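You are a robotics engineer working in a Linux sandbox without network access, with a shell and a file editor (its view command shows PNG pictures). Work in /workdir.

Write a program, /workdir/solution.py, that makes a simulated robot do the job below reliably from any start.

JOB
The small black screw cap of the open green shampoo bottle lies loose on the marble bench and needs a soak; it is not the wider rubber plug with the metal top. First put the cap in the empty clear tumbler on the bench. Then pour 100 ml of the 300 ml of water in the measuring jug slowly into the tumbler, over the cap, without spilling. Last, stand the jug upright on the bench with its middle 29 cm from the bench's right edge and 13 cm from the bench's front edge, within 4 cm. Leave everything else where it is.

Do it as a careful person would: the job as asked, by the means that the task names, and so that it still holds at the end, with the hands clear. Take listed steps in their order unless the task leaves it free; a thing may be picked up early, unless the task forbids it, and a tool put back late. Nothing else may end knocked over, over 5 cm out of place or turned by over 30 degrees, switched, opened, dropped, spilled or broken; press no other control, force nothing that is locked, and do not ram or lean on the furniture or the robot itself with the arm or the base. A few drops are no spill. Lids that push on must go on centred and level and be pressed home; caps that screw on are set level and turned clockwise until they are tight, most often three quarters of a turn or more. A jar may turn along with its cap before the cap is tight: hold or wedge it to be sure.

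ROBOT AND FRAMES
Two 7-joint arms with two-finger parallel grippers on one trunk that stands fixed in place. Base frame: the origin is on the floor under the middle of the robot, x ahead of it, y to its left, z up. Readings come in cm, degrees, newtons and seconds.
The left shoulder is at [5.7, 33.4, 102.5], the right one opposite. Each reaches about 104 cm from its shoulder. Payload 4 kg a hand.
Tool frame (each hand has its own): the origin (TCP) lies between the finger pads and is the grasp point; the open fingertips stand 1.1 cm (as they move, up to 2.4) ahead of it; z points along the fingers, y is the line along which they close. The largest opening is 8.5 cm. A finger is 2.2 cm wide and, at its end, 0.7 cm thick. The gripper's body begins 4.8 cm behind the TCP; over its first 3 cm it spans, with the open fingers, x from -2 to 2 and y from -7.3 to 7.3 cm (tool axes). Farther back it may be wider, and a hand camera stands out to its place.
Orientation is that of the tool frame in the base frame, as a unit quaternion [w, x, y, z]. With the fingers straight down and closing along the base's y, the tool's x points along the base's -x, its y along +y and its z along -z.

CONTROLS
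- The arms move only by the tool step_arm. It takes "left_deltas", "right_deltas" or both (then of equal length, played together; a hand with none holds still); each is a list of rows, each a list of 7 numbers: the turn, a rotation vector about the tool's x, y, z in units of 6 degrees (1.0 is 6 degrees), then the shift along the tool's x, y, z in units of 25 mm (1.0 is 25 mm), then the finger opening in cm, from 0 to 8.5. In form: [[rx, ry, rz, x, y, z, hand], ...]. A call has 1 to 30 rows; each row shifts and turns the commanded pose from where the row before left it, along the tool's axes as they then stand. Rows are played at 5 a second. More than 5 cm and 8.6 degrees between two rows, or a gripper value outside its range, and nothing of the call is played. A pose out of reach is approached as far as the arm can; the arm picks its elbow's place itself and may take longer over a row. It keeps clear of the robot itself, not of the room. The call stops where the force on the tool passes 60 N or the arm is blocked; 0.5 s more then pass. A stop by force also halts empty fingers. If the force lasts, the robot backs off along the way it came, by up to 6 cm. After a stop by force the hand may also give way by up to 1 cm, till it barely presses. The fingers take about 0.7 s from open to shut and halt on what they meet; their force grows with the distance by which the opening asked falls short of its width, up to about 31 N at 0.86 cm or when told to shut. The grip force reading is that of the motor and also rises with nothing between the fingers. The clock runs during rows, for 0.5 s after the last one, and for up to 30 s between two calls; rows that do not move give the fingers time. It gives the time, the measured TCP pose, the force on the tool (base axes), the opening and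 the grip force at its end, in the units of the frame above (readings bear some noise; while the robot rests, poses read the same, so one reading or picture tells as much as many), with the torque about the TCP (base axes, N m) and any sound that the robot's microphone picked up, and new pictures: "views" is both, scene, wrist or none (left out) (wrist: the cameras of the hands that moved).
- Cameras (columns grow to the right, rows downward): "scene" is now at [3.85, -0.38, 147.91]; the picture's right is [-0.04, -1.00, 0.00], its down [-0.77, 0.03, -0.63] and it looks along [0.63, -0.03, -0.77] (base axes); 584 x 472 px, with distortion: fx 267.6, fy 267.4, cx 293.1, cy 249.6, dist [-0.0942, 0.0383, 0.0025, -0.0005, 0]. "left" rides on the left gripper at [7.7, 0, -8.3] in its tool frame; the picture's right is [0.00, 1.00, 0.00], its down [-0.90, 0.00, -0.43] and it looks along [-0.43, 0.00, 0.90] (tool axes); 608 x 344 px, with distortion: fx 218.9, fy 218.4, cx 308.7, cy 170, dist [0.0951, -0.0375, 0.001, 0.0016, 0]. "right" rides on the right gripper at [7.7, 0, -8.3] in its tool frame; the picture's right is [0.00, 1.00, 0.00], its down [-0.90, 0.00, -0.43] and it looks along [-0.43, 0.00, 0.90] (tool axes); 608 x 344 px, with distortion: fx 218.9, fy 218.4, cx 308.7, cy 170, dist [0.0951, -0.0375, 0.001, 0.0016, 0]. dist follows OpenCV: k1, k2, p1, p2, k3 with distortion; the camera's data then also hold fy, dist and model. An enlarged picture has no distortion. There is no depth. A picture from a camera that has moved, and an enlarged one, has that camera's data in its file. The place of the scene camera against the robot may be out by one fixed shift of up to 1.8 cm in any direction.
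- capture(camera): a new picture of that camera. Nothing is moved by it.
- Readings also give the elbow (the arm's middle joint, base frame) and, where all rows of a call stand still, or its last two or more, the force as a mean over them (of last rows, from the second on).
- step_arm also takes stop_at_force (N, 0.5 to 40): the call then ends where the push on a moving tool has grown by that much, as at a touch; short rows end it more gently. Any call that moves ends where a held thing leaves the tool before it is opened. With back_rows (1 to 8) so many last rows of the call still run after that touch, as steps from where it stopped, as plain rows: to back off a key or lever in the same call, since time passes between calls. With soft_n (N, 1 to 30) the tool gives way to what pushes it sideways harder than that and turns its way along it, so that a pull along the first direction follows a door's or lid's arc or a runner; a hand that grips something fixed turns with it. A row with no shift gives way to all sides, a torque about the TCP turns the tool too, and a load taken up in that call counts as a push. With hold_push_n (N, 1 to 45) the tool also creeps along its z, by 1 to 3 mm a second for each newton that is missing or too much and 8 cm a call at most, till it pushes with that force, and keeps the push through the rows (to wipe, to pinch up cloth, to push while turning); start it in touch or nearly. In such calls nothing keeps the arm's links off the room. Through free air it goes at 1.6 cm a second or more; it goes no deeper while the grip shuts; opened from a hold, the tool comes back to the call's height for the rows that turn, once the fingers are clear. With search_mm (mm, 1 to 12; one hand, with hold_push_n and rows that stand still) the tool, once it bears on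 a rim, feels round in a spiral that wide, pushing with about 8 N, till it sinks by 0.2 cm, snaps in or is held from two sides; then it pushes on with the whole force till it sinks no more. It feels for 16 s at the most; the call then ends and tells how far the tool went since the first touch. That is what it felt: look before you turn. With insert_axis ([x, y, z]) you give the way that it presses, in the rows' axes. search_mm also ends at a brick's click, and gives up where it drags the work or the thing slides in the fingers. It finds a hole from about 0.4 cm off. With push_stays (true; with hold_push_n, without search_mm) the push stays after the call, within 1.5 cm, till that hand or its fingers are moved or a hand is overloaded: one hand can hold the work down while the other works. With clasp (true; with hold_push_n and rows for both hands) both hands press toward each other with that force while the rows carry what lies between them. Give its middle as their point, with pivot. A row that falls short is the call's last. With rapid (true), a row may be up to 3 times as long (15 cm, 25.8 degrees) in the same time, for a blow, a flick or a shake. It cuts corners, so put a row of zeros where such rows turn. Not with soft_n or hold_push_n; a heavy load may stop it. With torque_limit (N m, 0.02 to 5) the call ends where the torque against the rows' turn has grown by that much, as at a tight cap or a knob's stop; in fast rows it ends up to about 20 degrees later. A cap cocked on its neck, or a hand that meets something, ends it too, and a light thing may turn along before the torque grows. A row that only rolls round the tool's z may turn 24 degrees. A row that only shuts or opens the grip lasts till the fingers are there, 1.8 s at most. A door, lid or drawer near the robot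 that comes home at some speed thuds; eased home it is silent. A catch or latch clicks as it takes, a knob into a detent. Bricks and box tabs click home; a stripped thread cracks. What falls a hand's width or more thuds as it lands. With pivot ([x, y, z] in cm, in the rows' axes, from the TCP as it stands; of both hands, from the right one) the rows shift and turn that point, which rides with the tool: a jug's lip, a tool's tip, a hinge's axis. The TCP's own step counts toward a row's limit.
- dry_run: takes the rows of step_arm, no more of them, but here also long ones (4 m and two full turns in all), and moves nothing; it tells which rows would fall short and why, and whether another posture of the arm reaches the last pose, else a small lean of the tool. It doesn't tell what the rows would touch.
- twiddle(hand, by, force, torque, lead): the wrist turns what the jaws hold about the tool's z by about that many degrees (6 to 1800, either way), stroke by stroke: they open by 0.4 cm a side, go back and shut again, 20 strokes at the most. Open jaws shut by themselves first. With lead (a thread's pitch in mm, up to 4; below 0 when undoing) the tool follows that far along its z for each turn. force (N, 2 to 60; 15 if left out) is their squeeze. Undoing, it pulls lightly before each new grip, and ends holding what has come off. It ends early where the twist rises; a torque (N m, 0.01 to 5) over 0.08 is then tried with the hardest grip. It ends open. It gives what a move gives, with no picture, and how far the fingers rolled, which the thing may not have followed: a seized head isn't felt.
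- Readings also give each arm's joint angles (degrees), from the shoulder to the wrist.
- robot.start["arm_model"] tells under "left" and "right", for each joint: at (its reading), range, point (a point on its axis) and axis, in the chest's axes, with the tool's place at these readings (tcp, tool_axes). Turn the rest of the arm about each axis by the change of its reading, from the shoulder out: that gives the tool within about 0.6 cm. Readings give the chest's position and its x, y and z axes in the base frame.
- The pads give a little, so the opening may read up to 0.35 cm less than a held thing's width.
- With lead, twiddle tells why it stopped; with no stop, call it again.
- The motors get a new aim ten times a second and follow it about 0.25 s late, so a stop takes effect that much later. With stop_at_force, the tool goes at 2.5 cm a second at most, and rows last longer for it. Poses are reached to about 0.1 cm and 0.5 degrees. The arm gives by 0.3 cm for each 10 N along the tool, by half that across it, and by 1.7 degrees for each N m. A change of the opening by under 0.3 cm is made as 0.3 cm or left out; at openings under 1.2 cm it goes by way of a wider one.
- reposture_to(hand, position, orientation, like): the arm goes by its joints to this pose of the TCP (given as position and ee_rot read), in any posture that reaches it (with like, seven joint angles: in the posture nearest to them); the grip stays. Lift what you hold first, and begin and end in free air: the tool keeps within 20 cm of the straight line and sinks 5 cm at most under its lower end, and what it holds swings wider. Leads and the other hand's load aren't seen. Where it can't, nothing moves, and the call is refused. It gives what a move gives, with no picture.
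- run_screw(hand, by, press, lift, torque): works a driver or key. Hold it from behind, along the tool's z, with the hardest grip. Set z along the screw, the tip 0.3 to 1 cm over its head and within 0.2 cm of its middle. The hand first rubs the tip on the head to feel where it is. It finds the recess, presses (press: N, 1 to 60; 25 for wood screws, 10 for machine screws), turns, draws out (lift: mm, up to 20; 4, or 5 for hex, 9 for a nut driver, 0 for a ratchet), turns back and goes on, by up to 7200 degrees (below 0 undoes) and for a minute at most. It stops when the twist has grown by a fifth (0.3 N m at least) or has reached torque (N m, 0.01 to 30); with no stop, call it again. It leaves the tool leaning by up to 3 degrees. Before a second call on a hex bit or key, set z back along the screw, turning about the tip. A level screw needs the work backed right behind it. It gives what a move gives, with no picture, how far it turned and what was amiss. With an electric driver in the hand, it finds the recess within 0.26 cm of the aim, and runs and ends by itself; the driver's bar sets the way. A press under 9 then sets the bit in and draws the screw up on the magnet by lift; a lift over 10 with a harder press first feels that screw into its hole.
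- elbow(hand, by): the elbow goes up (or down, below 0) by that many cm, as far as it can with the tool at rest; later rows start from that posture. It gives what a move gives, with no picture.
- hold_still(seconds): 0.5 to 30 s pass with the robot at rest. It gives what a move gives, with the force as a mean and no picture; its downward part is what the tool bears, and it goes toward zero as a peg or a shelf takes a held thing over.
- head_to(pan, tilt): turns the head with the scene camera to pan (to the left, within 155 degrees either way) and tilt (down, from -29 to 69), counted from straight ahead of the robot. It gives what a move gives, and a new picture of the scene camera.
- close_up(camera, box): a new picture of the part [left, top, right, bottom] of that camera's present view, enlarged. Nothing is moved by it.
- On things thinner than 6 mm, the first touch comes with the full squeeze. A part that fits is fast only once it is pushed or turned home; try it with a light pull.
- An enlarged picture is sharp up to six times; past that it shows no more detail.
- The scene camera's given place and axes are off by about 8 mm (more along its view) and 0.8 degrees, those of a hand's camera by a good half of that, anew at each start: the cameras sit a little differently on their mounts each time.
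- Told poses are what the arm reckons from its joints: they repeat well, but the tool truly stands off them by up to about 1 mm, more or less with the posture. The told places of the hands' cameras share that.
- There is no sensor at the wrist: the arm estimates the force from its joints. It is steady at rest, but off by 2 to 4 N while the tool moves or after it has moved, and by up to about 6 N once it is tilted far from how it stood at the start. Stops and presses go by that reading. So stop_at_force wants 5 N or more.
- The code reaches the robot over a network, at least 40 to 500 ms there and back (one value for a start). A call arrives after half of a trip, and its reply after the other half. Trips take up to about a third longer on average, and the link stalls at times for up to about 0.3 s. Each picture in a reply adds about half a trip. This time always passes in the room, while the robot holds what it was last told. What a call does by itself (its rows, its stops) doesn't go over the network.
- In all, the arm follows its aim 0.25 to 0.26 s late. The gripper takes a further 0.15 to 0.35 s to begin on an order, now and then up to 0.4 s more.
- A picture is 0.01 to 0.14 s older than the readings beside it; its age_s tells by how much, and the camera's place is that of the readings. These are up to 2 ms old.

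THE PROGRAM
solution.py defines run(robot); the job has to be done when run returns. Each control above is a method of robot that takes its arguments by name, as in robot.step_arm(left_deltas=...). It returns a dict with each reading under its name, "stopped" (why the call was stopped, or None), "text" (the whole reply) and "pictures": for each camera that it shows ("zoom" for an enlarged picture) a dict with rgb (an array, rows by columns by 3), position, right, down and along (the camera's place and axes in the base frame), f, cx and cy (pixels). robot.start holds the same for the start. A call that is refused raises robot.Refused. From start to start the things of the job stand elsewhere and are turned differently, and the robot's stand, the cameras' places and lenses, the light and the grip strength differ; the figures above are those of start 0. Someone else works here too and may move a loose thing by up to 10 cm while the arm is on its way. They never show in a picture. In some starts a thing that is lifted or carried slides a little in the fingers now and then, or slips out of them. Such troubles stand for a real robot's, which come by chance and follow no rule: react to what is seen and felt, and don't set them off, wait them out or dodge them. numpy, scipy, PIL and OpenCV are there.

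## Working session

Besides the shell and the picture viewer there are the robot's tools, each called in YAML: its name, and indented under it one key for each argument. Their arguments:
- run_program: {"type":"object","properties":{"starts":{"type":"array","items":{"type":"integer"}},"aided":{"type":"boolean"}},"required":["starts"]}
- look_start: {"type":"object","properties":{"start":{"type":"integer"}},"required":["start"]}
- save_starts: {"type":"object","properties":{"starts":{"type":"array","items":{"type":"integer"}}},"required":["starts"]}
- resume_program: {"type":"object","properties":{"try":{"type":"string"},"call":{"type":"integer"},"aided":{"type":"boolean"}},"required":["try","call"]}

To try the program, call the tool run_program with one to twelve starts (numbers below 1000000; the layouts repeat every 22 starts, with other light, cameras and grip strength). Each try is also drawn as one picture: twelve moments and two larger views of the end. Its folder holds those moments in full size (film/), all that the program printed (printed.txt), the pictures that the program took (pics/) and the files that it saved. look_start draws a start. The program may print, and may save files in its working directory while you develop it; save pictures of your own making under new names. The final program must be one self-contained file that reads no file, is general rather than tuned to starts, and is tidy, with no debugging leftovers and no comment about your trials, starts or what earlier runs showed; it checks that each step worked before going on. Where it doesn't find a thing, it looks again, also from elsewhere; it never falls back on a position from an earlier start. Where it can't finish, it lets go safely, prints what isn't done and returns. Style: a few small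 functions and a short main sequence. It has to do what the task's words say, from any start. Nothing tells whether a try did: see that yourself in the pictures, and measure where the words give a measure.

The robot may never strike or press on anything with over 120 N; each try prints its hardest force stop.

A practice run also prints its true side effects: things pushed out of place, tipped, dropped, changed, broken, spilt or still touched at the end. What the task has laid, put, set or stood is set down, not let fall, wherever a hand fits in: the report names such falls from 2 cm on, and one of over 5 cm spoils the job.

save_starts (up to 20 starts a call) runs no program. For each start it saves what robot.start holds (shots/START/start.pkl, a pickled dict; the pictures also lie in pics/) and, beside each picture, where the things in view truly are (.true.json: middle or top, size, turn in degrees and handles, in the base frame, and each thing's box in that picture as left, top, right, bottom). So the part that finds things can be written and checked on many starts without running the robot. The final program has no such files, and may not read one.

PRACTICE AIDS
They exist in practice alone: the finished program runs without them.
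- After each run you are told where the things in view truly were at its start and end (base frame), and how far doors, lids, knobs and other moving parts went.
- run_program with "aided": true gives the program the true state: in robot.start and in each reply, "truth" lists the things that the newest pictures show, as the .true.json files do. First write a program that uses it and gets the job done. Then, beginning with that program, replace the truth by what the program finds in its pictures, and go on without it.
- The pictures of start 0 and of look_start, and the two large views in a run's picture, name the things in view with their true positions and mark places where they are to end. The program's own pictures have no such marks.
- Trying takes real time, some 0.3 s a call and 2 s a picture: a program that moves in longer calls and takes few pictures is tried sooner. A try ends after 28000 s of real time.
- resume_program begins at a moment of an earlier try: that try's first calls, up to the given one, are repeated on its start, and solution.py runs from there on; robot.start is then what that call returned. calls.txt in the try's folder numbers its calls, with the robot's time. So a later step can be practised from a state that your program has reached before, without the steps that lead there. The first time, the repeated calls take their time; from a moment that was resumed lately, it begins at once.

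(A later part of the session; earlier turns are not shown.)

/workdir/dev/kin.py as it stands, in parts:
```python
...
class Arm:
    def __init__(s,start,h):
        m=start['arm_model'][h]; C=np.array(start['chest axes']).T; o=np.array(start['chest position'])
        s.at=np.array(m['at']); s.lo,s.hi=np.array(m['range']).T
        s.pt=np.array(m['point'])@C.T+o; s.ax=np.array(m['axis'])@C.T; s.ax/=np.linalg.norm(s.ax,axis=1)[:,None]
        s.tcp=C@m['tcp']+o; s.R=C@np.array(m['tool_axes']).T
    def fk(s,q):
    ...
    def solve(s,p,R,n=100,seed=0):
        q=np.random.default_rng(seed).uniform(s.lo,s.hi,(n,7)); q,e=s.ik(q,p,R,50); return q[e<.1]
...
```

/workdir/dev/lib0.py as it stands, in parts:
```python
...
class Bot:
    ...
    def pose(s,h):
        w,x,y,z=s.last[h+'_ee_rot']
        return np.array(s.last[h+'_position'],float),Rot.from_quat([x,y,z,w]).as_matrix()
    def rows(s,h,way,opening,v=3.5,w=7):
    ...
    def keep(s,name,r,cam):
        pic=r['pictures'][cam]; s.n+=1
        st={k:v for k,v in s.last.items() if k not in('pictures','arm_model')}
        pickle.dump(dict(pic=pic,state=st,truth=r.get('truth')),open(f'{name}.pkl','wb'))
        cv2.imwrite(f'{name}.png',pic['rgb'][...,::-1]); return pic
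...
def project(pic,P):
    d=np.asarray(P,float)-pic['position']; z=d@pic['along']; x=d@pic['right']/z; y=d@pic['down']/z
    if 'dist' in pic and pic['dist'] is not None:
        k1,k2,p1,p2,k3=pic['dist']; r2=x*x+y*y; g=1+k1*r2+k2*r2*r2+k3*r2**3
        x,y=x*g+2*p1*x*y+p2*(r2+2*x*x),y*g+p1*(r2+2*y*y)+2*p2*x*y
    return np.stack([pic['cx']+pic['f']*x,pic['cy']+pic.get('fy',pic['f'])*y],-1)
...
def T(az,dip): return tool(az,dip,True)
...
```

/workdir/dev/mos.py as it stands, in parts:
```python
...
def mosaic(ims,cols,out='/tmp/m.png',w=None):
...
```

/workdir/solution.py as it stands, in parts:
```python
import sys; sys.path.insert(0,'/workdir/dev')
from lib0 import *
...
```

View /tmp/m.png

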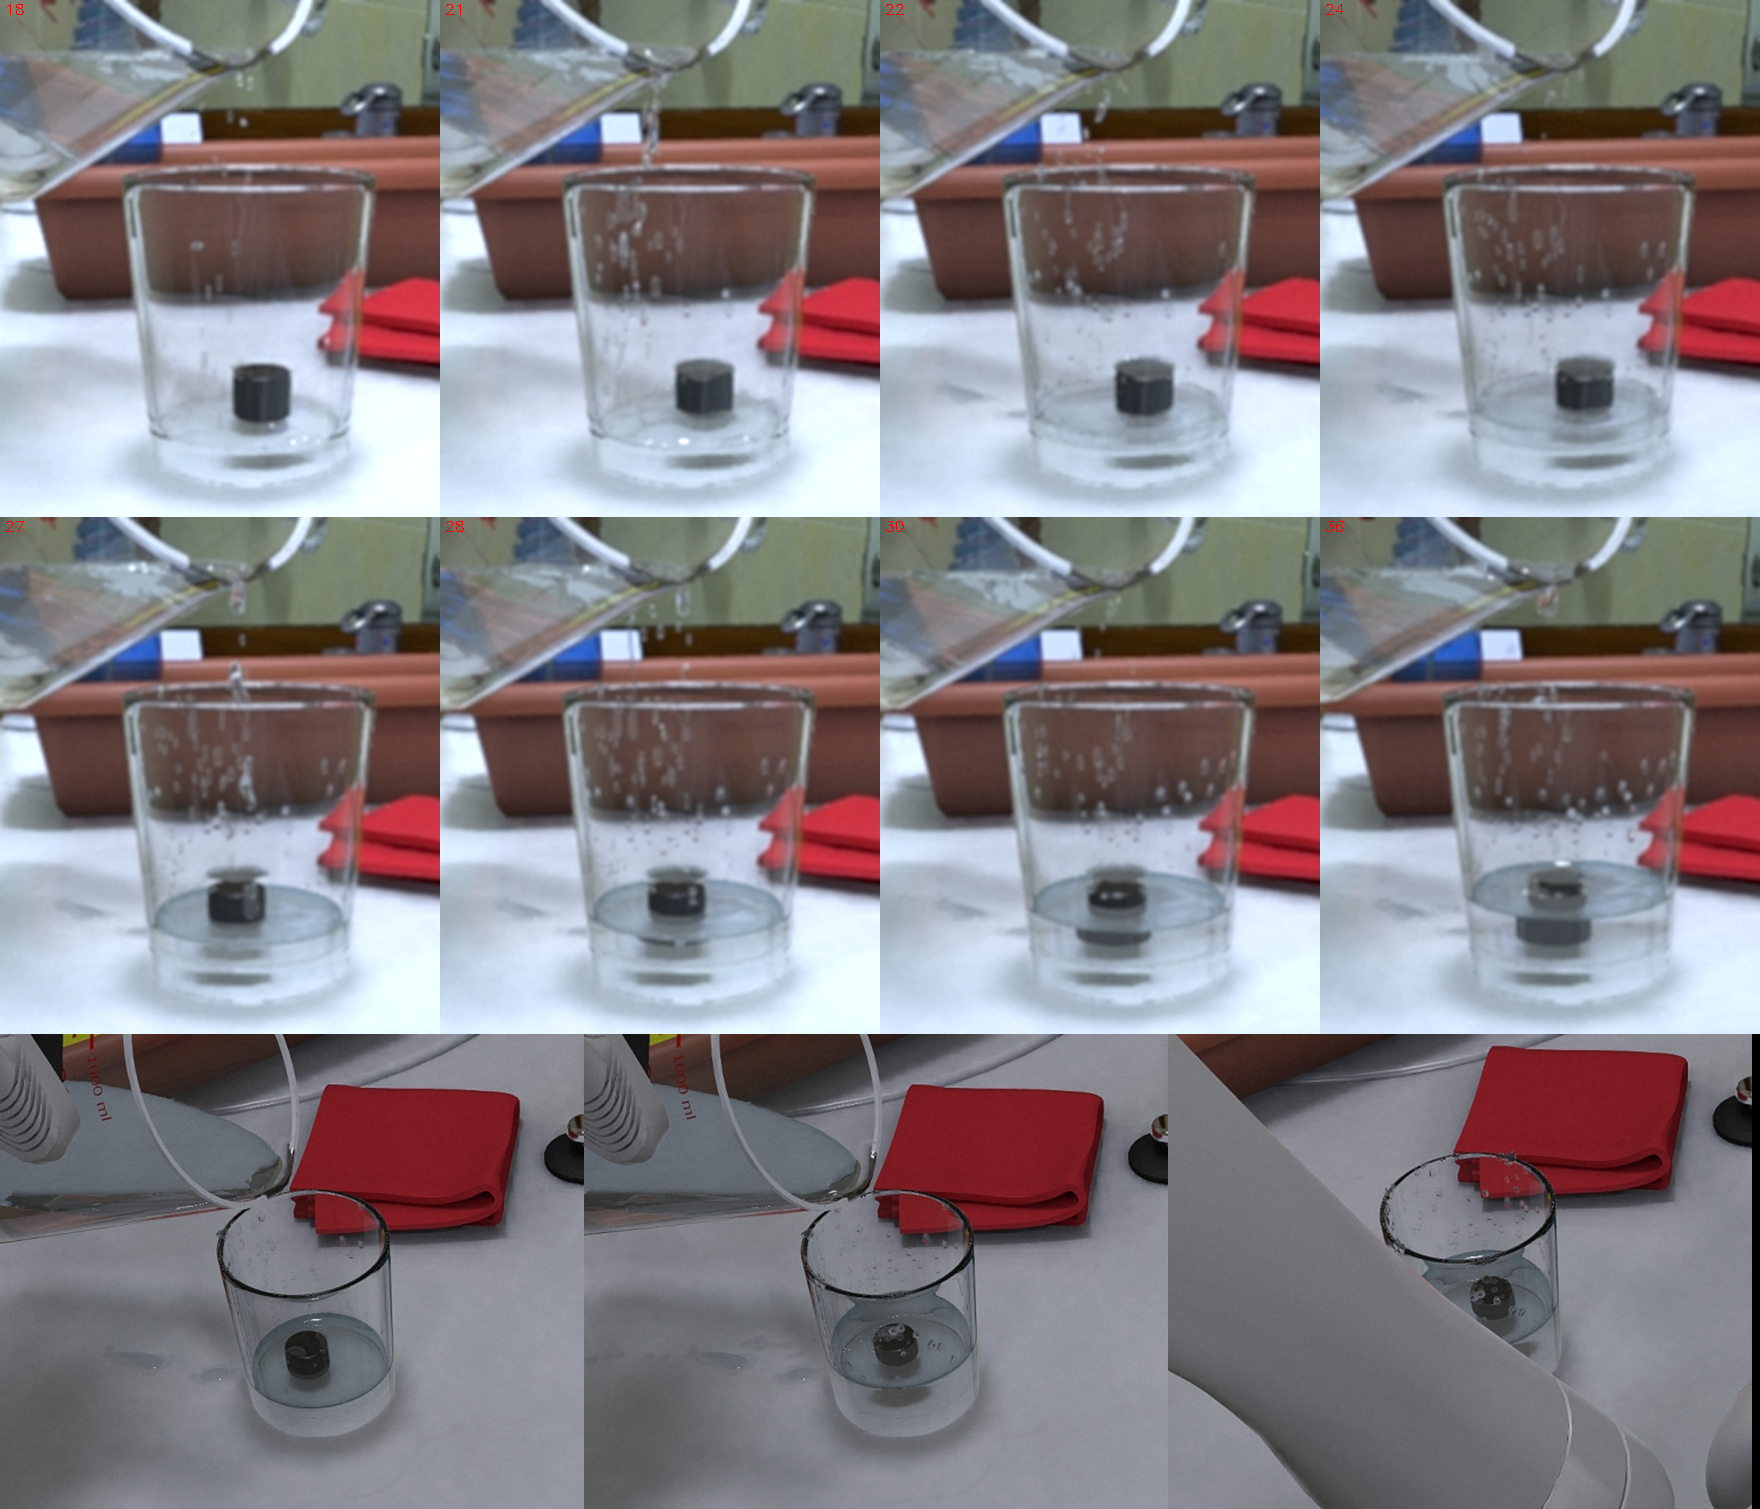

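```bash
cd /workdir/runs/011_start14; ls -l --time-style=+%H:%M:%S *.png | awk '{print $6,$7}' | sort | tr '\n' ';'; echo; cd ../010_start9;  ls -l --time-style=+%H:%M:%S *.png | awk '{print $6,$7}' | sort | tr '\n' ';'; ls -ld --time-style=+%H:%M:%S solution.py; cd ../009_start9; ls -l --time-style=+%H:%M:%S *.png solution.py| awk '{print $6,$7}' | sort | tr '\n' ';'
```

```text
00:00:00 film.png;10:16:18 jug0.png;10:16:20 tum0.png;10:18:52 r.png;10:18:58 l.png;10:19:17 a00.png;10:19:29 s60.png;10:19:43 a01.png;10:20:02 a02.png;10:20:10 s62.png;10:20:23 a03.png;10:20:34 a04.png;10:20:40 a05.png;10:20:52 a06.png;10:21:02 a07.png;10:21:08 a08.png;10:21:23 a09.png;10:21:40 a10.png;10:21:47 a11.png;10:22:03 a12.png;10:22:11 a13.png;10:22:19 a14.png;10:22:25 s64.png;10:22:37 a15.png;10:22:47 a16.png;10:22:56 a17.png;10:23:11 a18.png;10:23:33 a19.png;10:23:45 a20.png;10:24:04 a21.png;10:24:28 a22.png;10:24:57 a23.png;10:25:28 a24.png;10:25:40 a25.png;10:25:50 a26.png;10:25:58 s66.png;10:26:11 a27.png;10:26:32 a28.png;10:26:55 a29.png;10:27:32 a30.png;10:27:45 a31.png;10:27:51 a32.png;10:28:09 a33.png;10:28:27 a34.png;10:28:47 a35.png;10:29:15 a36.png;10:29:38 a37.png;10:29:57 a38.png;10:30:13 s68.png;10:30:25 a39.png;10:30:43 a40.png;10:30:53 a41.png;10:31:07 a42.png;10:31:28 a43.png;10:31:47 a44.png;10:33:37 end.png;10:33:48 jug1.png;10:33:55 tum1.png;
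00:00:00 film.png;09:59:17 l.png;09:59:20 r.png;09:59:42 a00.png;09:59:56 b00.png;09:59:59 s00.png;10:00:22 a01.png;10:00:34 b01.png;10:00:37 s01.png;10:00:57 a02.png;10:01:09 b02.png;10:01:13 s02.png;10:01:28 a03.png;10:01:40 b03.png;10:01:43 s03.png;10:01:59 a04.png;10:02:10 b04.png;10:02:13 s04.png;10:02:27 a05.png;10:02:42 b05.png;10:02:45 s05.png;10:02:59 a06.png;10:03:10 b06.png;10:03:13 s06.png;10:03:27 a07.png;10:03:38 b07.png;10:03:41 s07.png;10:03:57 a08.png;10:04:31 b08.png;10:04:37 s08.png;10:05:04 a09.png;10:05:42 b09.png;10:05:49 s09.png;10:06:17 a10.png;10:07:07 b10.png;10:07:14 s10.png;10:07:38 a11.png;10:08:13 b11.png;10:08:19 s11.png;10:08:45 a12.png;10:09:21 b12.png;10:09:27 s12.png;10:09:52 a13.png;10:10:23 b13.png;10:10:29 s13.png;10:11:46 end.png;10:11:48 rend.png;10:11:50 jugend.png;-rw-r--r-- 1 agent agent 2367 09:57:20 solution.py
00:00:00 film.png;09:52:17 solution.py;09:52:35 pre.png;09:52:39 at.png;09:53:03 lift0.png;09:53:05 s0.png;09:53:54 lift1.png;09:53:55 s1.png;09:54:56 lift2.png;09:54:58 s2.png;
```

```bash
cd /workdir; cat > /tmp/t2.py <<'EOF'
import sys; sys.path.insert(0,'/workdir/dev')
from lib0 import *; from mos import mosaic
ims=[]
for n,ax in [('r5_side',0),('r5_grip',1),('r5_grip3',1)]:
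    d=pickle.load(open(f'runs/005_start10/{n}.pkl','rb')); pic=d['pic']; st=d['state']
    w,x,y,z=st['left_ee_rot']; R=Rot.from_quat([x,y,z,w]).as_matrix(); p=np.array(st['left_position'])
    s=25; a=np.arange(-11,11,1/s); zs=np.arange(-21,4,1/s); A,Z=np.meshgrid(a,zs)
    uv=project(pic,p+A[...,None]*R[:,ax]+Z[...,None]*R[:,2]).astype(np.float32)
    im=cv2.convertScaleAbs(cv2.remap(pic['rgb'][...,::-1],uv[...,0],uv[...,1],cv2.INTER_CUBIC),alpha=2)
    for y in range(-10,11,2): cv2.line(im,(int((y+11)*s),0),(int((y+11)*s),700),(0,160,160)); cv2.putText(im,str(y),(int((y+11)*s),24),0,.4,(0,255,255))
    for z in range(-20,4,2): cv2.line(im,(0,int((z+21)*s)),(600,int((z+21)*s)),(0,160,160)); cv2.putText(im,str(z),(4,int((z+21)*s)),0,.4,(0,255,255))
    ims.append(im); print(R.T@(pic['position']-p))
mosaic(ims,3)
EOF
python3 /tmp/t2.py
```

```text
[ -0.36 -32.63  -0.53]
[ 29.92 -16.78  -1.45]
[ 29.96 -16.78  -1.43]
```

View /tmp/m.png

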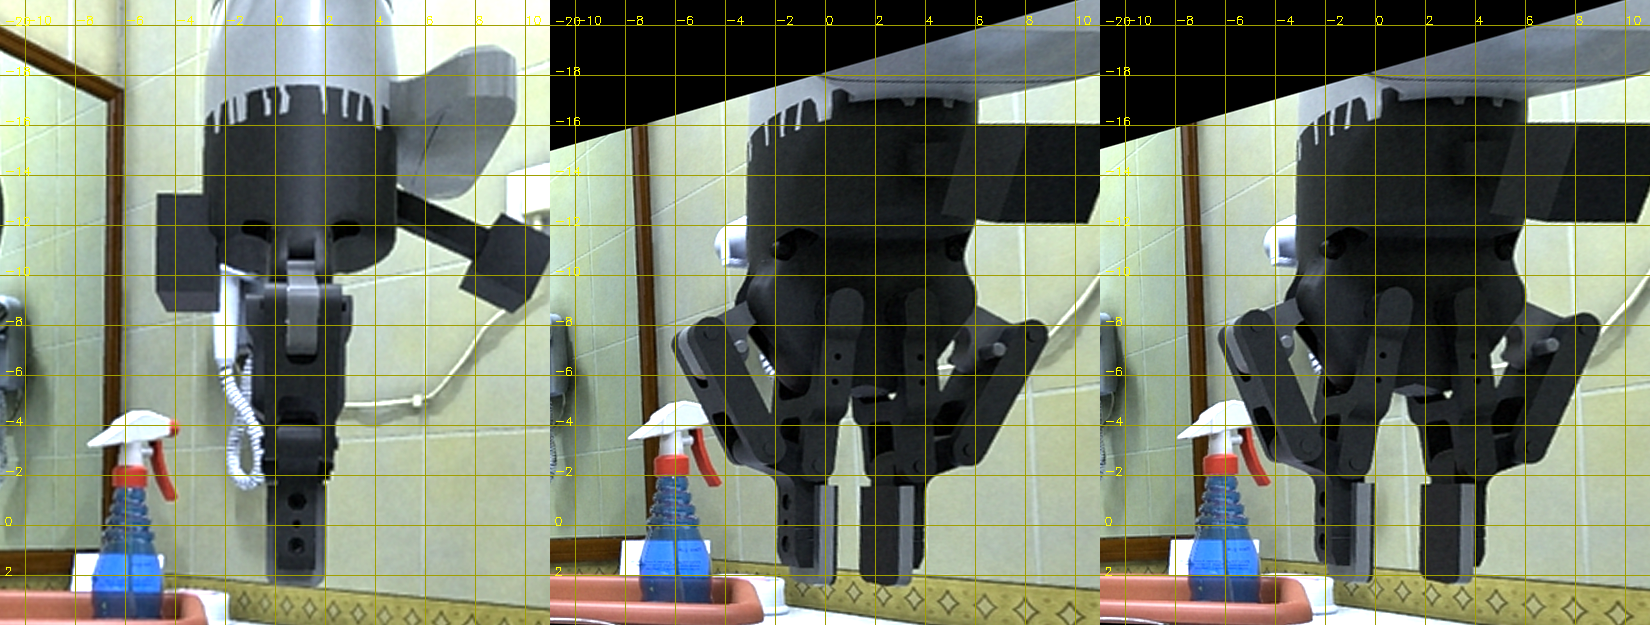

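```bash
cd /workdir; cat > dev/p1_geometry.py <<'EOF'
"""Put the shampoo cap in the tumbler, pour 100 ml over it, stand the jug at its place.

Lengths are in cm and angles in degrees. A pose is a 4 x 4 matrix in the base frame.
"""
from itertools import product
from types import SimpleNamespace as Record

import cv2
import numpy as np
from scipy import ndimage, optimize
from scipy.spatial import cKDTree
from scipy.spatial.transform import Rotation

# The job.
WANTED_ML = 100.0
FROM_RIGHT, FROM_FRONT = 29.0, 13.0

# The things. The jug's frame has its origin under its axis and x toward the spout.
BENCH_Z = 80.0
CAP_R, CAP_H = 1.05, 1.6
TUMBLER_R, TUMBLER_H = 3.85, 9.1
JUG_R, JUG_FOOT_R, JUG_H = 5.62, 4.8, 14.4
JUG_MIDDLE = np.array([-1.2, 0.0, 0.0])
LIP = np.array([5.85, 0.0, 14.5])
BAR = np.array([-10.1, 0.0, 10.4])

# Balls (x, y, z, radius) that cover a hand, in its tool frame.
FINGER_BALLS = [(0, y, z, 1.2) for y in (-2.2, 2.2) for z in (1.2, -0.8)]
HAND_BALLS = np.array(
    FINGER_BALLS
    + [(0, side * y, z, 2.1) for side in (-1, 1) for y, z in ((3.1, -3.6), (4.9, -7.2))]
    + [(0, 0, z, 4.2) for z in (-9, -13, -17, -21, -26)]
    + [(-3.9, 0, -10.8, 3.0), (8.3, 0, -10.4, 2.4), (5.8, -2.6, -15.6, 3.0), (5.8, 2.6, -15.6, 3.0)])
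SIDES = {"left": 1, "right": -1}
UP = np.array([0.0, 0.0, 1.0])


class Trouble(Exception):
    """A step did not work out."""


# ---------------------------------------------------------------- geometry

def shift(offset):
    pose = np.eye(4)
    pose[:len(offset), 3] = offset
    return pose


def spin(axis, angle):
    pose = np.eye(4)
    pose[:3, :3] = Rotation.from_euler(axis, angle, degrees=True).as_matrix()
    return pose


def tool_pose(position, heading, dip):
    """The fingers point along heading, dip below level, with the camera on top."""
    return shift(position) @ spin("z", heading) @ spin("y", dip + 90) @ spin("z", 180)


def standing(place, heading=0.0):
    return shift([place[0], place[1], BENCH_Z]) @ spin("z", heading)


def raised(pose, height):
    return shift(height * UP) @ pose


def backed(pose, distance):
    return pose @ shift(-distance * UP)


def carry(pose, points):
    """Points given in the frame of each pose, in the base frame."""
    return np.asarray(points) @ np.swapaxes(pose[..., :3, :3], -1, -2) + pose[..., None, :3, 3]


def bearing(vector):
    return np.degrees(np.arctan2(vector[1], vector[0]))


def ring(radius, height, count=72):
    angles = np.linspace(0, 2 * np.pi, count, endpoint=False)
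    return np.column_stack([radius * np.cos(angles), radius * np.sin(angles), np.full(count, height)])


def turn_between(first, second):
    """The rotation vector, in the first pose's axes, that leads to the second."""
    relative = np.swapaxes(first[..., :3, :3], -1, -2) @ second[..., :3, :3]
    return Rotation.from_matrix(relative).as_rotvec(degrees=True)


def blend(first, second, part):
    pose = first + part * (second - first)
    turn = Rotation.from_rotvec(part * turn_between(first, second), degrees=True)
    pose[..., :3, :3] = first[..., :3, :3] @ turn.as_matrix()
    return pose


def gap(first, second):
    return np.linalg.norm(first[..., :3, 3] - second[..., :3, 3], axis=-1)


def jug_shell(count=12):
    """Points on the jug's foot, wall and handle, in its frame."""
    wall = [ring(np.interp(z, (0, JUG_H), (JUG_FOOT_R, JUG_R)), z, count) for z in np.linspace(0, JUG_H, 6)]
    handle = [(BAR[0] - 0.5, 0, z) for z in (4, 7, 10, 13)] + [(-8, 0, 13.6)]
    return np.vstack([*wall, ring(2.0, 0, 4), handle])


def tumbler_shell(place):
    return carry(standing(place), np.vstack([ring(TUMBLER_R, z, 24) for z in np.linspace(1, TUMBLER_H, 7)]))


def lip_pose(tumbler, heading, tilt):
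    """The jug's pose on its way from upright beside the tumbler to pouring into it."""
    tilts = (0, 30, 45, 55, 62, 70, 80)
    ahead = np.interp(tilt, tilts, (-7.0, -2.6, -0.6, 0.8, 0.8, 0.8, 0.8))
    height = np.interp(tilt, tilts, (17.5, 15.2, 13.8, 13.0, 12.2, 11.5, 11.0))
    return standing(tumbler, heading) @ shift([ahead, 0, height]) @ spin("y", tilt) @ shift(-LIP)


EOF
cat > dev/p2_plan.py <<'EOF'
# ---------------------------------------------------------------- planning

class Arm:
    """The kinematics of one arm, for many postures at once."""

    def __init__(self, start, side):
        model = start["arm_model"][side]
        axes, origin = np.array(start["chest axes"]), np.array(start["chest position"])
        self.side = side
        self.reference = np.array(model["at"])
        self.low, self.high = np.array(model["range"]).T
        self.points = model["point"] @ axes + origin
        self.axes = model["axis"] @ axes
        self.tool = shift(model["tcp"] @ axes + origin)
        self.tool[:3, :3] = Rotation.from_matrix((model["tool_axes"] @ axes).T).as_matrix()
        self.shoulder = self.points[1]
        self.parked = self.posture(40 * SIDES[side], 5, 82, 93)

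    def posture(self, heading, shoulder, elbow, wrist, swivel=0.0, twist=0.0):
        return np.array([-SIDES[self.side] * heading, shoulder, swivel, elbow, twist, wrist, -twist])

    def forward(self, joints):
        """The tool poses, and a point on each joint with its axis."""
        frame, points, axes = np.tile(np.eye(4), (len(joints), 1, 1)), [], []
        for point, axis, angles in zip(self.points, self.axes, (joints - self.reference).T):
            rotation = frame[:, :3, :3]
            points.append(rotation @ point + frame[:, :3, 3])
            axes.append(rotation @ axis)
            rotation[:] = rotation @ Rotation.from_rotvec(np.outer(angles, axis), degrees=True).as_matrix()
            frame[:, :3, 3] = points[-1] - rotation @ point
        return frame @ self.tool, np.stack(points, 1), np.stack(axes, 1)

    def reach(self, joints, targets, steps):
        """Go toward the targets by least joint motion, as the controller does."""
        for _ in range(steps):
            tool, points, axes = self.forward(joints)
            turn = tool[:, :3, :3] @ np.radians(turn_between(tool, targets))[..., None]
            error = np.hstack([targets[:, :3, 3] - tool[:, :3, 3], 30 * turn[..., 0]])
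            jacobian = np.concatenate([np.cross(axes, tool[:, None, :3, 3] - points), 30 * axes], 2)
            normal = np.swapaxes(jacobian, 1, 2) @ jacobian + 4 * np.eye(6)
            step = np.degrees(jacobian @ np.linalg.solve(normal, error[..., None]))[..., 0]
            joints = joints + step / np.maximum(1, np.abs(step).max(1, keepdims=True) / 20)
        return joints, np.linalg.norm(error, axis=1)

    def balls(self, joints):
        """The centres and radii of balls that cover the hand and the arm."""
        tool, points, _ = self.forward(joints)
        links = [points[:, a] + part * (points[:, a + 2] - points[:, a])
                 for a, parts in ((1, (0.5, 0.7, 0.85)), (3, np.linspace(0, 1, 6))) for part in parts]
        centres = np.concatenate([carry(tool, HAND_BALLS[:, :3]), np.stack(links, 1)], 1)
        return centres, np.r_[HAND_BALLS[:, 3], np.full(len(links), 5.5)]

    def clearance(self, joints, obstacles):
        """The least room between the arm and the obstacles, the bench, the trunk and the walls."""
        centres, radii = self.balls(joints)
        x, y, z = np.moveaxis(centres, -1, 0)
        inward = -SIDES[self.side] * y
        rooms = [obstacles.query(centres, distance_upper_bound=12)[0],
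                 np.where(radii > 1.5, z - BENCH_Z, np.inf),
                 74 - np.abs(y),
                 np.maximum(x - 14, -inward - 14),
                 np.maximum(x - 42, 24 - inward)]
        return (np.min(rooms, 0) - radii).min(1)

    def strain(self, joints):
        """A cost that grows near the joints' ends, a straight elbow and a straight wrist."""
        margin = np.minimum(joints - self.low, self.high - joints).min(1)
        return (np.maximum(0, 22 - margin) ** 2 / 20 + np.where(margin < 7, np.inf, 0)
                + np.maximum(0, 30 - joints[:, 3]) ** 2 / 20 + np.maximum(0, 18 - np.abs(joints[:, 5])) / 2)


def crowding(room):
    return np.where(room < 0.7, np.inf, 3 * np.maximum(0, 3.5 - room) ** 2)


def begin(arm, options, obstacles, wrist):
    """Plans that start at each option's pose, in postures that the arm can swing to from rest."""
    plans = []
    for option, swivel in product(options, (-35, 0, 35)):
        heading = bearing(backed(option["pose"], 31)[:3, 3] - arm.shoulder)
        askew = (bearing(option["pose"][:3, 2]) - heading + 180) % 360 - 180
        twist = 0 if wrist > 0 else np.clip(askew, -70, 70)
        seed = arm.posture(heading, 40, 80, wrist, swivel, twist)
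        plans.append(Record(**{"cost": 0.0, **option}, arm=arm, joints=seed))
    targets = np.array([plan.pose for plan in plans])
    joints, error = arm.reach(np.array([plan.joints for plan in plans]), targets, 30)
    room = np.min([arm.clearance(joints + part * (arm.parked - joints), obstacles)
                   for part in np.linspace(0, 0.9, 10)], 0)
    for plan, posture, cost in zip(plans, joints, crowding(room) + np.where(error > 0.1, np.inf, 0)):
        plan.joints = plan.first = posture
        plan.cost += cost + 0.01 * np.abs(posture - arm.parked).sum()
    return [plan for plan in plans if np.isfinite(plan.cost)]


def extend(plans, route, obstacles, options=({},), load_obstacles=None, keep=40):
    """Continue each plan by each option along route(plan), and return the cheapest that work."""
    plans = [Record(**{**vars(plan), **option, "cost": plan.cost + option.get("cost", 0)})
             for plan in sorted(plans, key=lambda plan: plan.cost)[:keep] for option in options]
    if not plans:
        return []
    arm, joints = plans[0].arm, np.array([plan.joints for plan in plans])
    stations = np.array([[plan.pose, *route(plan)] for plan in plans]).swapaxes(0, 1)
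    worst, travel = np.zeros(len(plans)), np.zeros(len(plans))
    for first, second in zip(stations, stations[1:]):
        count = int(max(gap(first, second).max() / 3, np.abs(turn_between(first, second)).max() / 9)) + 1
        for part in np.arange(1, count + 1) / count:
            live = np.isfinite(worst)
            if not live.any():
                return []
            target = blend(first[live], second[live], part)
            reached, error = arm.reach(joints[live], target, 3)
            room = arm.clearance(reached, obstacles)
            if load_obstacles:
                load = target @ np.linalg.inv([plan.grip for plan in plans])[live]
                room = np.minimum(room, load_obstacles.query(
                    carry(load, jug_shell()), distance_upper_bound=6)[0].min(1) - 0.3)
            cost = arm.strain(reached) + crowding(room) + np.where(error > 0.3, np.inf, 0)
            worst[live] = np.maximum(worst[live], cost)
            travel[live] += np.abs(reached - joints[live]).sum(1)
            joints[live] = reached
    for plan, posture, pose, cost in zip(plans, joints, stations[-1], worst + 0.01 * travel):
        plan.joints, plan.pose, plan.cost = posture, pose, plan.cost + cost
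    return [plan for plan in plans if np.isfinite(plan.cost)]


def cheapest(plans):
    return min(plans, key=lambda plan: plan.cost, default=None)


def obstacles_of(view, tumbler=True, jug=True):
    clouds = [view.clutter]
    if tumbler:
        clouds.append(tumbler_shell(view.tumbler))
    if jug:
        clouds.append(carry(view.jug, jug_shell(24)))
    return cKDTree(np.vstack(clouds))


def cap_pose(place, heading, dip, roll):
    """The fingertips take the cap by its upper half."""
    return backed(tool_pose([*place, BENCH_Z + 1.55], heading, dip) @ spin("z", roll), 1.7)


def drop_pose(tumbler, heading, dip):
    """The fingers are as deep in the tumbler as their links allow."""
    return backed(tool_pose([*tumbler, BENCH_Z + TUMBLER_H + 0.75], heading, dip), -2.0)


def level(pose, height):
    return raised(pose, BENCH_Z + height - pose[2, 3])


def plan_cap(arm, view):
    everything, beside = obstacles_of(view), obstacles_of(view, tumbler=False)
    options = []
    for turn, dip, roll in product((-50, -25, 0, 25, 50), (86, 78, 70, 60), (-60, -30, 0, 30, 60, 90)):
        style = (bearing(view.cap - arm.shoulder[:2]) + turn, dip, roll)
        grasp = cap_pose(view.cap, *style)
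        if abs(grasp[2, 1]) < 0.2:
            options.append(dict(pose=level(grasp, 22), grasp=grasp, style=style,
                                cost=30 * abs(grasp[2, 1]) + (90 - dip) / 8))
    plans = extend(begin(arm, options, everything, 70), lambda plan: [plan.grasp], everything, keep=400)
    options = [dict(drop=(bearing(view.tumbler - arm.shoulder[:2]) + turn, dip), cost=(90 - dip) / 4)
               for turn, dip in product((-50, -25, 0, 25, 50), (86, 78, 70, 62))]
    plans = extend(plans, lambda plan: [level(plan.grasp, 17), level(drop_pose(view.tumbler, *plan.drop), 17)],
                   everything, options, keep=12)
    return cheapest(extend(plans, lambda plan: [drop_pose(view.tumbler, *plan.drop)], beside))


def plan_grasps(arm, view, slants):
    """Ways to put one finger through the handle, from either side."""
    options = []
    for hand, dip, slant in product((-1, 1), (3, 14, 25), slants):
        grip = tool_pose(BAR, hand * (90 - slant), dip)
        options.append(dict(grip=grip, pose=level(backed(view.jug @ grip, 7), 28),
                            cost=dip / 3 + abs(slant) / 2))
    everything = obstacles_of(view)
    plans = begin(arm, options, everything, -55)
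    plans = extend(plans, lambda plan: [backed(view.jug @ plan.grip, 7)], everything, keep=200)
    return extend(plans, lambda plan: [view.jug @ plan.grip], obstacles_of(view, jug=False))


def crossing(plan, first, second, height):
    """The tool's way when the jug goes from one pose to another with its foot at that height."""
    return [level(first, height) @ plan.grip, level(second, height) @ plan.grip, second @ plan.grip]


def lifts():
    return [dict(lift=height, cost=height / 2) for height in (3, 7.5, 12)]


def hidden(plan, view):
    """A cost for the arm or the tilted jug standing between the head and the tumbler's water."""
    centres, radii = plan.arm.balls(plan.joints[None])
    jug = carry(lip_pose(view.tumbler, plan.heading, 64), jug_shell())
    centres, radii = np.vstack([centres[0], jug]) - view.eye, np.r_[radii, np.zeros(len(jug))]
    sights = carry(standing(view.tumbler), np.vstack([ring(3.4, z, 8) for z in (1.5, 4)])) - view.eye
    sights /= np.linalg.norm(sights, axis=1, keepdims=True)
    room = (np.linalg.norm(np.cross(sights[:, None], centres), axis=2) - radii).min()
    return np.inf if room < 0.8 else 3 * max(0, 3 - room) ** 2


def plan_pours(plans, view, jug):
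    others, clutter = obstacles_of(view, jug=False), obstacles_of(view, tumbler=False, jug=False)
    options = [dict(lift, heading=heading) for heading in range(75, 290, 15) for lift in lifts()]
    plans = extend(plans, lambda plan: crossing(plan, jug, lip_pose(view.tumbler, plan.heading, 0), plan.lift),
                   others, options, others, keep=6)
    for plan in plans:
        plan.upright = plan.joints, plan.pose
    tilted = []
    for tilts in ((30, 45, 55, 64), (76,)):
        plans = extend(plans, lambda plan: [lip_pose(view.tumbler, plan.heading, tilt) @ plan.grip for tilt in tilts],
                       others, load_obstacles=clutter, keep=200)
        for plan in plans:
            plan.cost += hidden(plan, view) / 2
        plans = tilted = [plan for plan in plans if np.isfinite(plan.cost)]
    for plan in tilted:
        plan.joints, plan.pose = plan.upright
    return tilted


def plan_placings(plans, view, places, keep=6):
    """Ways to stand the held jug at one of the places and to draw the hand back."""
    others = obstacles_of(view, jug=False)
    options = [dict(place=place, drop=lift["lift"], cost=lift["cost"]) for place in places for lift in lifts()]
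    plans = extend(plans, lambda plan: crossing(plan, plan.pose @ np.linalg.inv(plan.grip), plan.place, plan.drop),
                   others, options, others, keep)
    return extend(plans, lambda plan: [backed(plan.pose, 7), level(backed(plan.pose, 7), 28)], others, keep=400)


def goal_poses(view):
    return [standing(view.goal, heading) @ shift(-JUG_MIDDLE) for heading in range(0, 360, 20)]


def plan_job(arms, view, poured):
    """The best way to do all that is left for the jug with a single grasp."""
    best = []
    for arm in arms:
        plans = plan_grasps(arm, view, (0,))
        plans = plans if poured else plan_pours(plans, view, view.jug)
        best += plan_placings(plans, view, goal_poses(view))
    return cheapest(best)


EOF
cat > dev/offline.py <<'EOF'
import pickle, json, time, sys
def load(parts=('p1_geometry','p2_plan')):
    g={}
    src=''.join(open(f'/workdir/dev/{p}.py').read() for p in parts)
    open('/tmp/cat_mod.py','w').write(src)
    exec(compile(src,'/tmp/cat_mod.py','exec'),g); return g
def truth(i):
    th={}
    for j in (i%22,i%22+22):
        try:
            for c in ['scene','left','right']:
                for t in json.load(open(f'/workdir/shots/{j}/pics/000_{c}.true.json'))['things']: th.setdefault(t['name'],t)
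        except FileNotFoundError: pass
    return th
EOF
cat > /tmp/t.py <<'EOF'
import sys; sys.path.insert(0,'/workdir/dev')
from offline import *
globals().update(load()); np.set_printoptions(precision=0,suppress=True,linewidth=150)
def fake(i):
    th=truth(i); lid=np.array(th['lid']['centre'][:2]); o=lid-[72,24]
    j=th['measuring jug']; jug=standing(j['centre'],j['yaw']+180)@shift([2.45,0,0])
    box=lambda x0,x1,y0,y1,h: np.array([(x+o[0],y+o[1],80+z) for x in np.arange(x0,x1+.1,1.5) for y in np.arange(y0,y1+.1,1.5) for z in np.arange(1,h+.1,1.5)])
    cl=np.vstack([box(86,100,5,17,3),box(92,108,-38,4,4),box(85,112,18,50,11),box(95,102,36,45,26)])
    return Record(cap=lid,tumbler=np.array(th['tumbler']['centre'][:2]),jug=jug,clutter=cl,goal=o+[73,-30],eye=np.array([4.9,0,149.4]))
if __name__=='__main__':
  for i in range(22):
    st=pickle.load(open(f'/workdir/shots/{i}/start.pkl','rb')); arms=[Arm(st,s) for s in SIDES]; v=fake(i)
    t=time.time(); c=plan_cap(arms[0],v); t1=time.time()
    print(i,'cap',c and (round(c.cost,1),np.array(c.style),np.array(c.drop)),f'{t1-t:.1f}s',end=' | yaw %d '%bearing(-v.jug[:2,0]))
    for a in arms:
        g=plan_grasps(a,v,(0,)); p=plan_pours(g,v,v.jug); pl=plan_placings(p,v,goal_poses(v)); b=cheapest(pl)
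        print(a.side,len(g),len(p),len(pl),b and (round(b.cost,1),int(bearing(b.grip[:2,2])),round(float(np.degrees(np.arcsin(-b.grip[2,2])))),b.heading,b.lift,b.drop),end=' ')
    print(f'{time.time()-t1:.1f}s')
EOF
cp /tmp/t.py dev/plan_test.py; python3 dev/plan_test.py 2>&1 | sed 's/np.float64//g; s/array//g'
```

```text
0 cap ((4.7), ([-8., 86.,  0.]), ([-25.,  86.])) 0.5s | yaw 158 left 0 0 0 None right 0 0 0 None 0.1s
1 cap ((7.0), ([-33.,  86.,   0.]), ([-42.,  78.])) 0.4s | yaw -31 left 0 0 0 None right 1 0 0 None 0.4s
2 cap ((5.7), ([-4., 78.,  0.]), ([-19.,  86.])) 0.5s | yaw -94 left 0 0 0 None right 8 40 110 ((16.7), -89, 3, 135, 3, 3) 1.9s
3 cap ((5.9), ([ 0., 78.,  0.]), ([-22.,  86.])) 0.4s | yaw 68 left 2 6 20 ((88.1), 89, 25, 240, 12, 12) right 2 0 0 None 1.2s
4 cap ((6.9), ([-33.,  86.,   0.]), ([-44.,  78.])) 0.5s | yaw 68 left 5 3 6 ((30.4), 89, 3, 255, 12, 12) right 2 0 0 None 1.1s
5 cap ((4.5), ([ 0., 86.,  0.]), ([-14.,  86.])) 0.5s | yaw -56 left 0 0 0 None right 8 29 120 ((14.0), -89, 3, 135, 3, 3) 1.5s
6 cap ((4.7), ([-8., 86.,  0.]), ([-27.,  86.])) 0.5s | yaw -120 left 1 0 0 None right 6 40 114 ((16.3), -89, 3, 135, 3, 3) 1.9s
7 cap ((11.6), ([-32.,  70.,   0.]), ([-41.,  70.])) 0.5s | yaw -103 left 0 0 0 None right 9 29 125 ((15.2), -89, 3, 120, 3, 3) 1.7s
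8 cap ((7.8), ([-4., 78.,  0.]), ([-22.,  78.])) 0.4s | yaw -164 left 8 2 19 ((54.9), -89, 25, 75, 3, 3) right 0 0 0 None 0.7s
9 cap ((7.8), ([-24.,  78.,   0.]), ([-35.,  78.])) 0.4s | yaw 152 left 0 0 0 None right 4 0 0 None 0.3s
10 cap ((10.1), ([-4., 78.,  0.]), ([-11.,  70.])) 0.5s | yaw -90 left 0 0 0 None right 6 0 0 None 0.6s
11 cap ((12.7), ([-28.,  70.,   0.]), ([-12.,  70.])) 0.4s | yaw 102 left 0 0 0 None right 8 0 0 None 0.5s
12 cap ((4.7), ([-4., 86.,  0.]), ([-18.,  86.])) 0.7s | yaw -147 left 9 0 0 None right 0 0 0 None 0.6s
13 cap ((6.0), ([-54.,  86.,   0.]), ([-62.,  86.])) 0.4s | yaw 45 left 8 15 17 ((35.6), 89, 14, 255, 12, 12) right 0 0 0 None 1.3s
14 cap ((9.9), ([-24.,  78.,   0.]), ([-33.,  70.])) 0.4s | yaw 75 left 5 8 15 ((29.5), 89, 3, 270, 12, 12) right 4 0 0 None 1.3s
15 cap ((9.7), ([51., 70.,  0.]), ([59., 78.])) 0.4s | yaw -161 left 8 9 61 ((34.6), -89, 25, 105, 3, 3) right 0 0 0 None 1.2s
16 cap ((10.1), ([-4., 78.,  0.]), ([-32.,  70.])) 0.5s | yaw 85 left 0 0 0 None right 0 0 0 None 0.1s
17 cap ((9.3), ([-8., 86.,  0.]), ([-15.,  70.])) 0.4s | yaw -57 left 0 0 0 None right 9 0 0 None 0.6s
18 cap ((17.5), ([-57.,  70.,  30.]), ([-64.,  86.])) 0.4s | yaw -134 left 9 0 0 None right 1 3 60 ((87.8), -89, 25, 135, 12, 3) 1.1s
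19 cap ((8.7), ([51., 78.,  0.]), ([57., 78.])) 0.4s | yaw -129 left 9 15 61 ((26.7), -89, 14, 90, 3, 3) right 1 0 0 None 1.4s
20 cap ((4.6), ([ 0., 86.,  0.]), ([-18.,  86.])) 0.4s | yaw -108 left 0 0 0 None right 4 17 121 ((21.8), -89, 3, 135, 3, 3) 1.2s
21 cap ((10.0), ([-50.,  70.,   0.]), ([-7., 86.])) 0.4s | yaw -63 left 0 0 0 None right 9 6 125 ((24.5), -89, 3, 135, 3, 3) 1.3s
```

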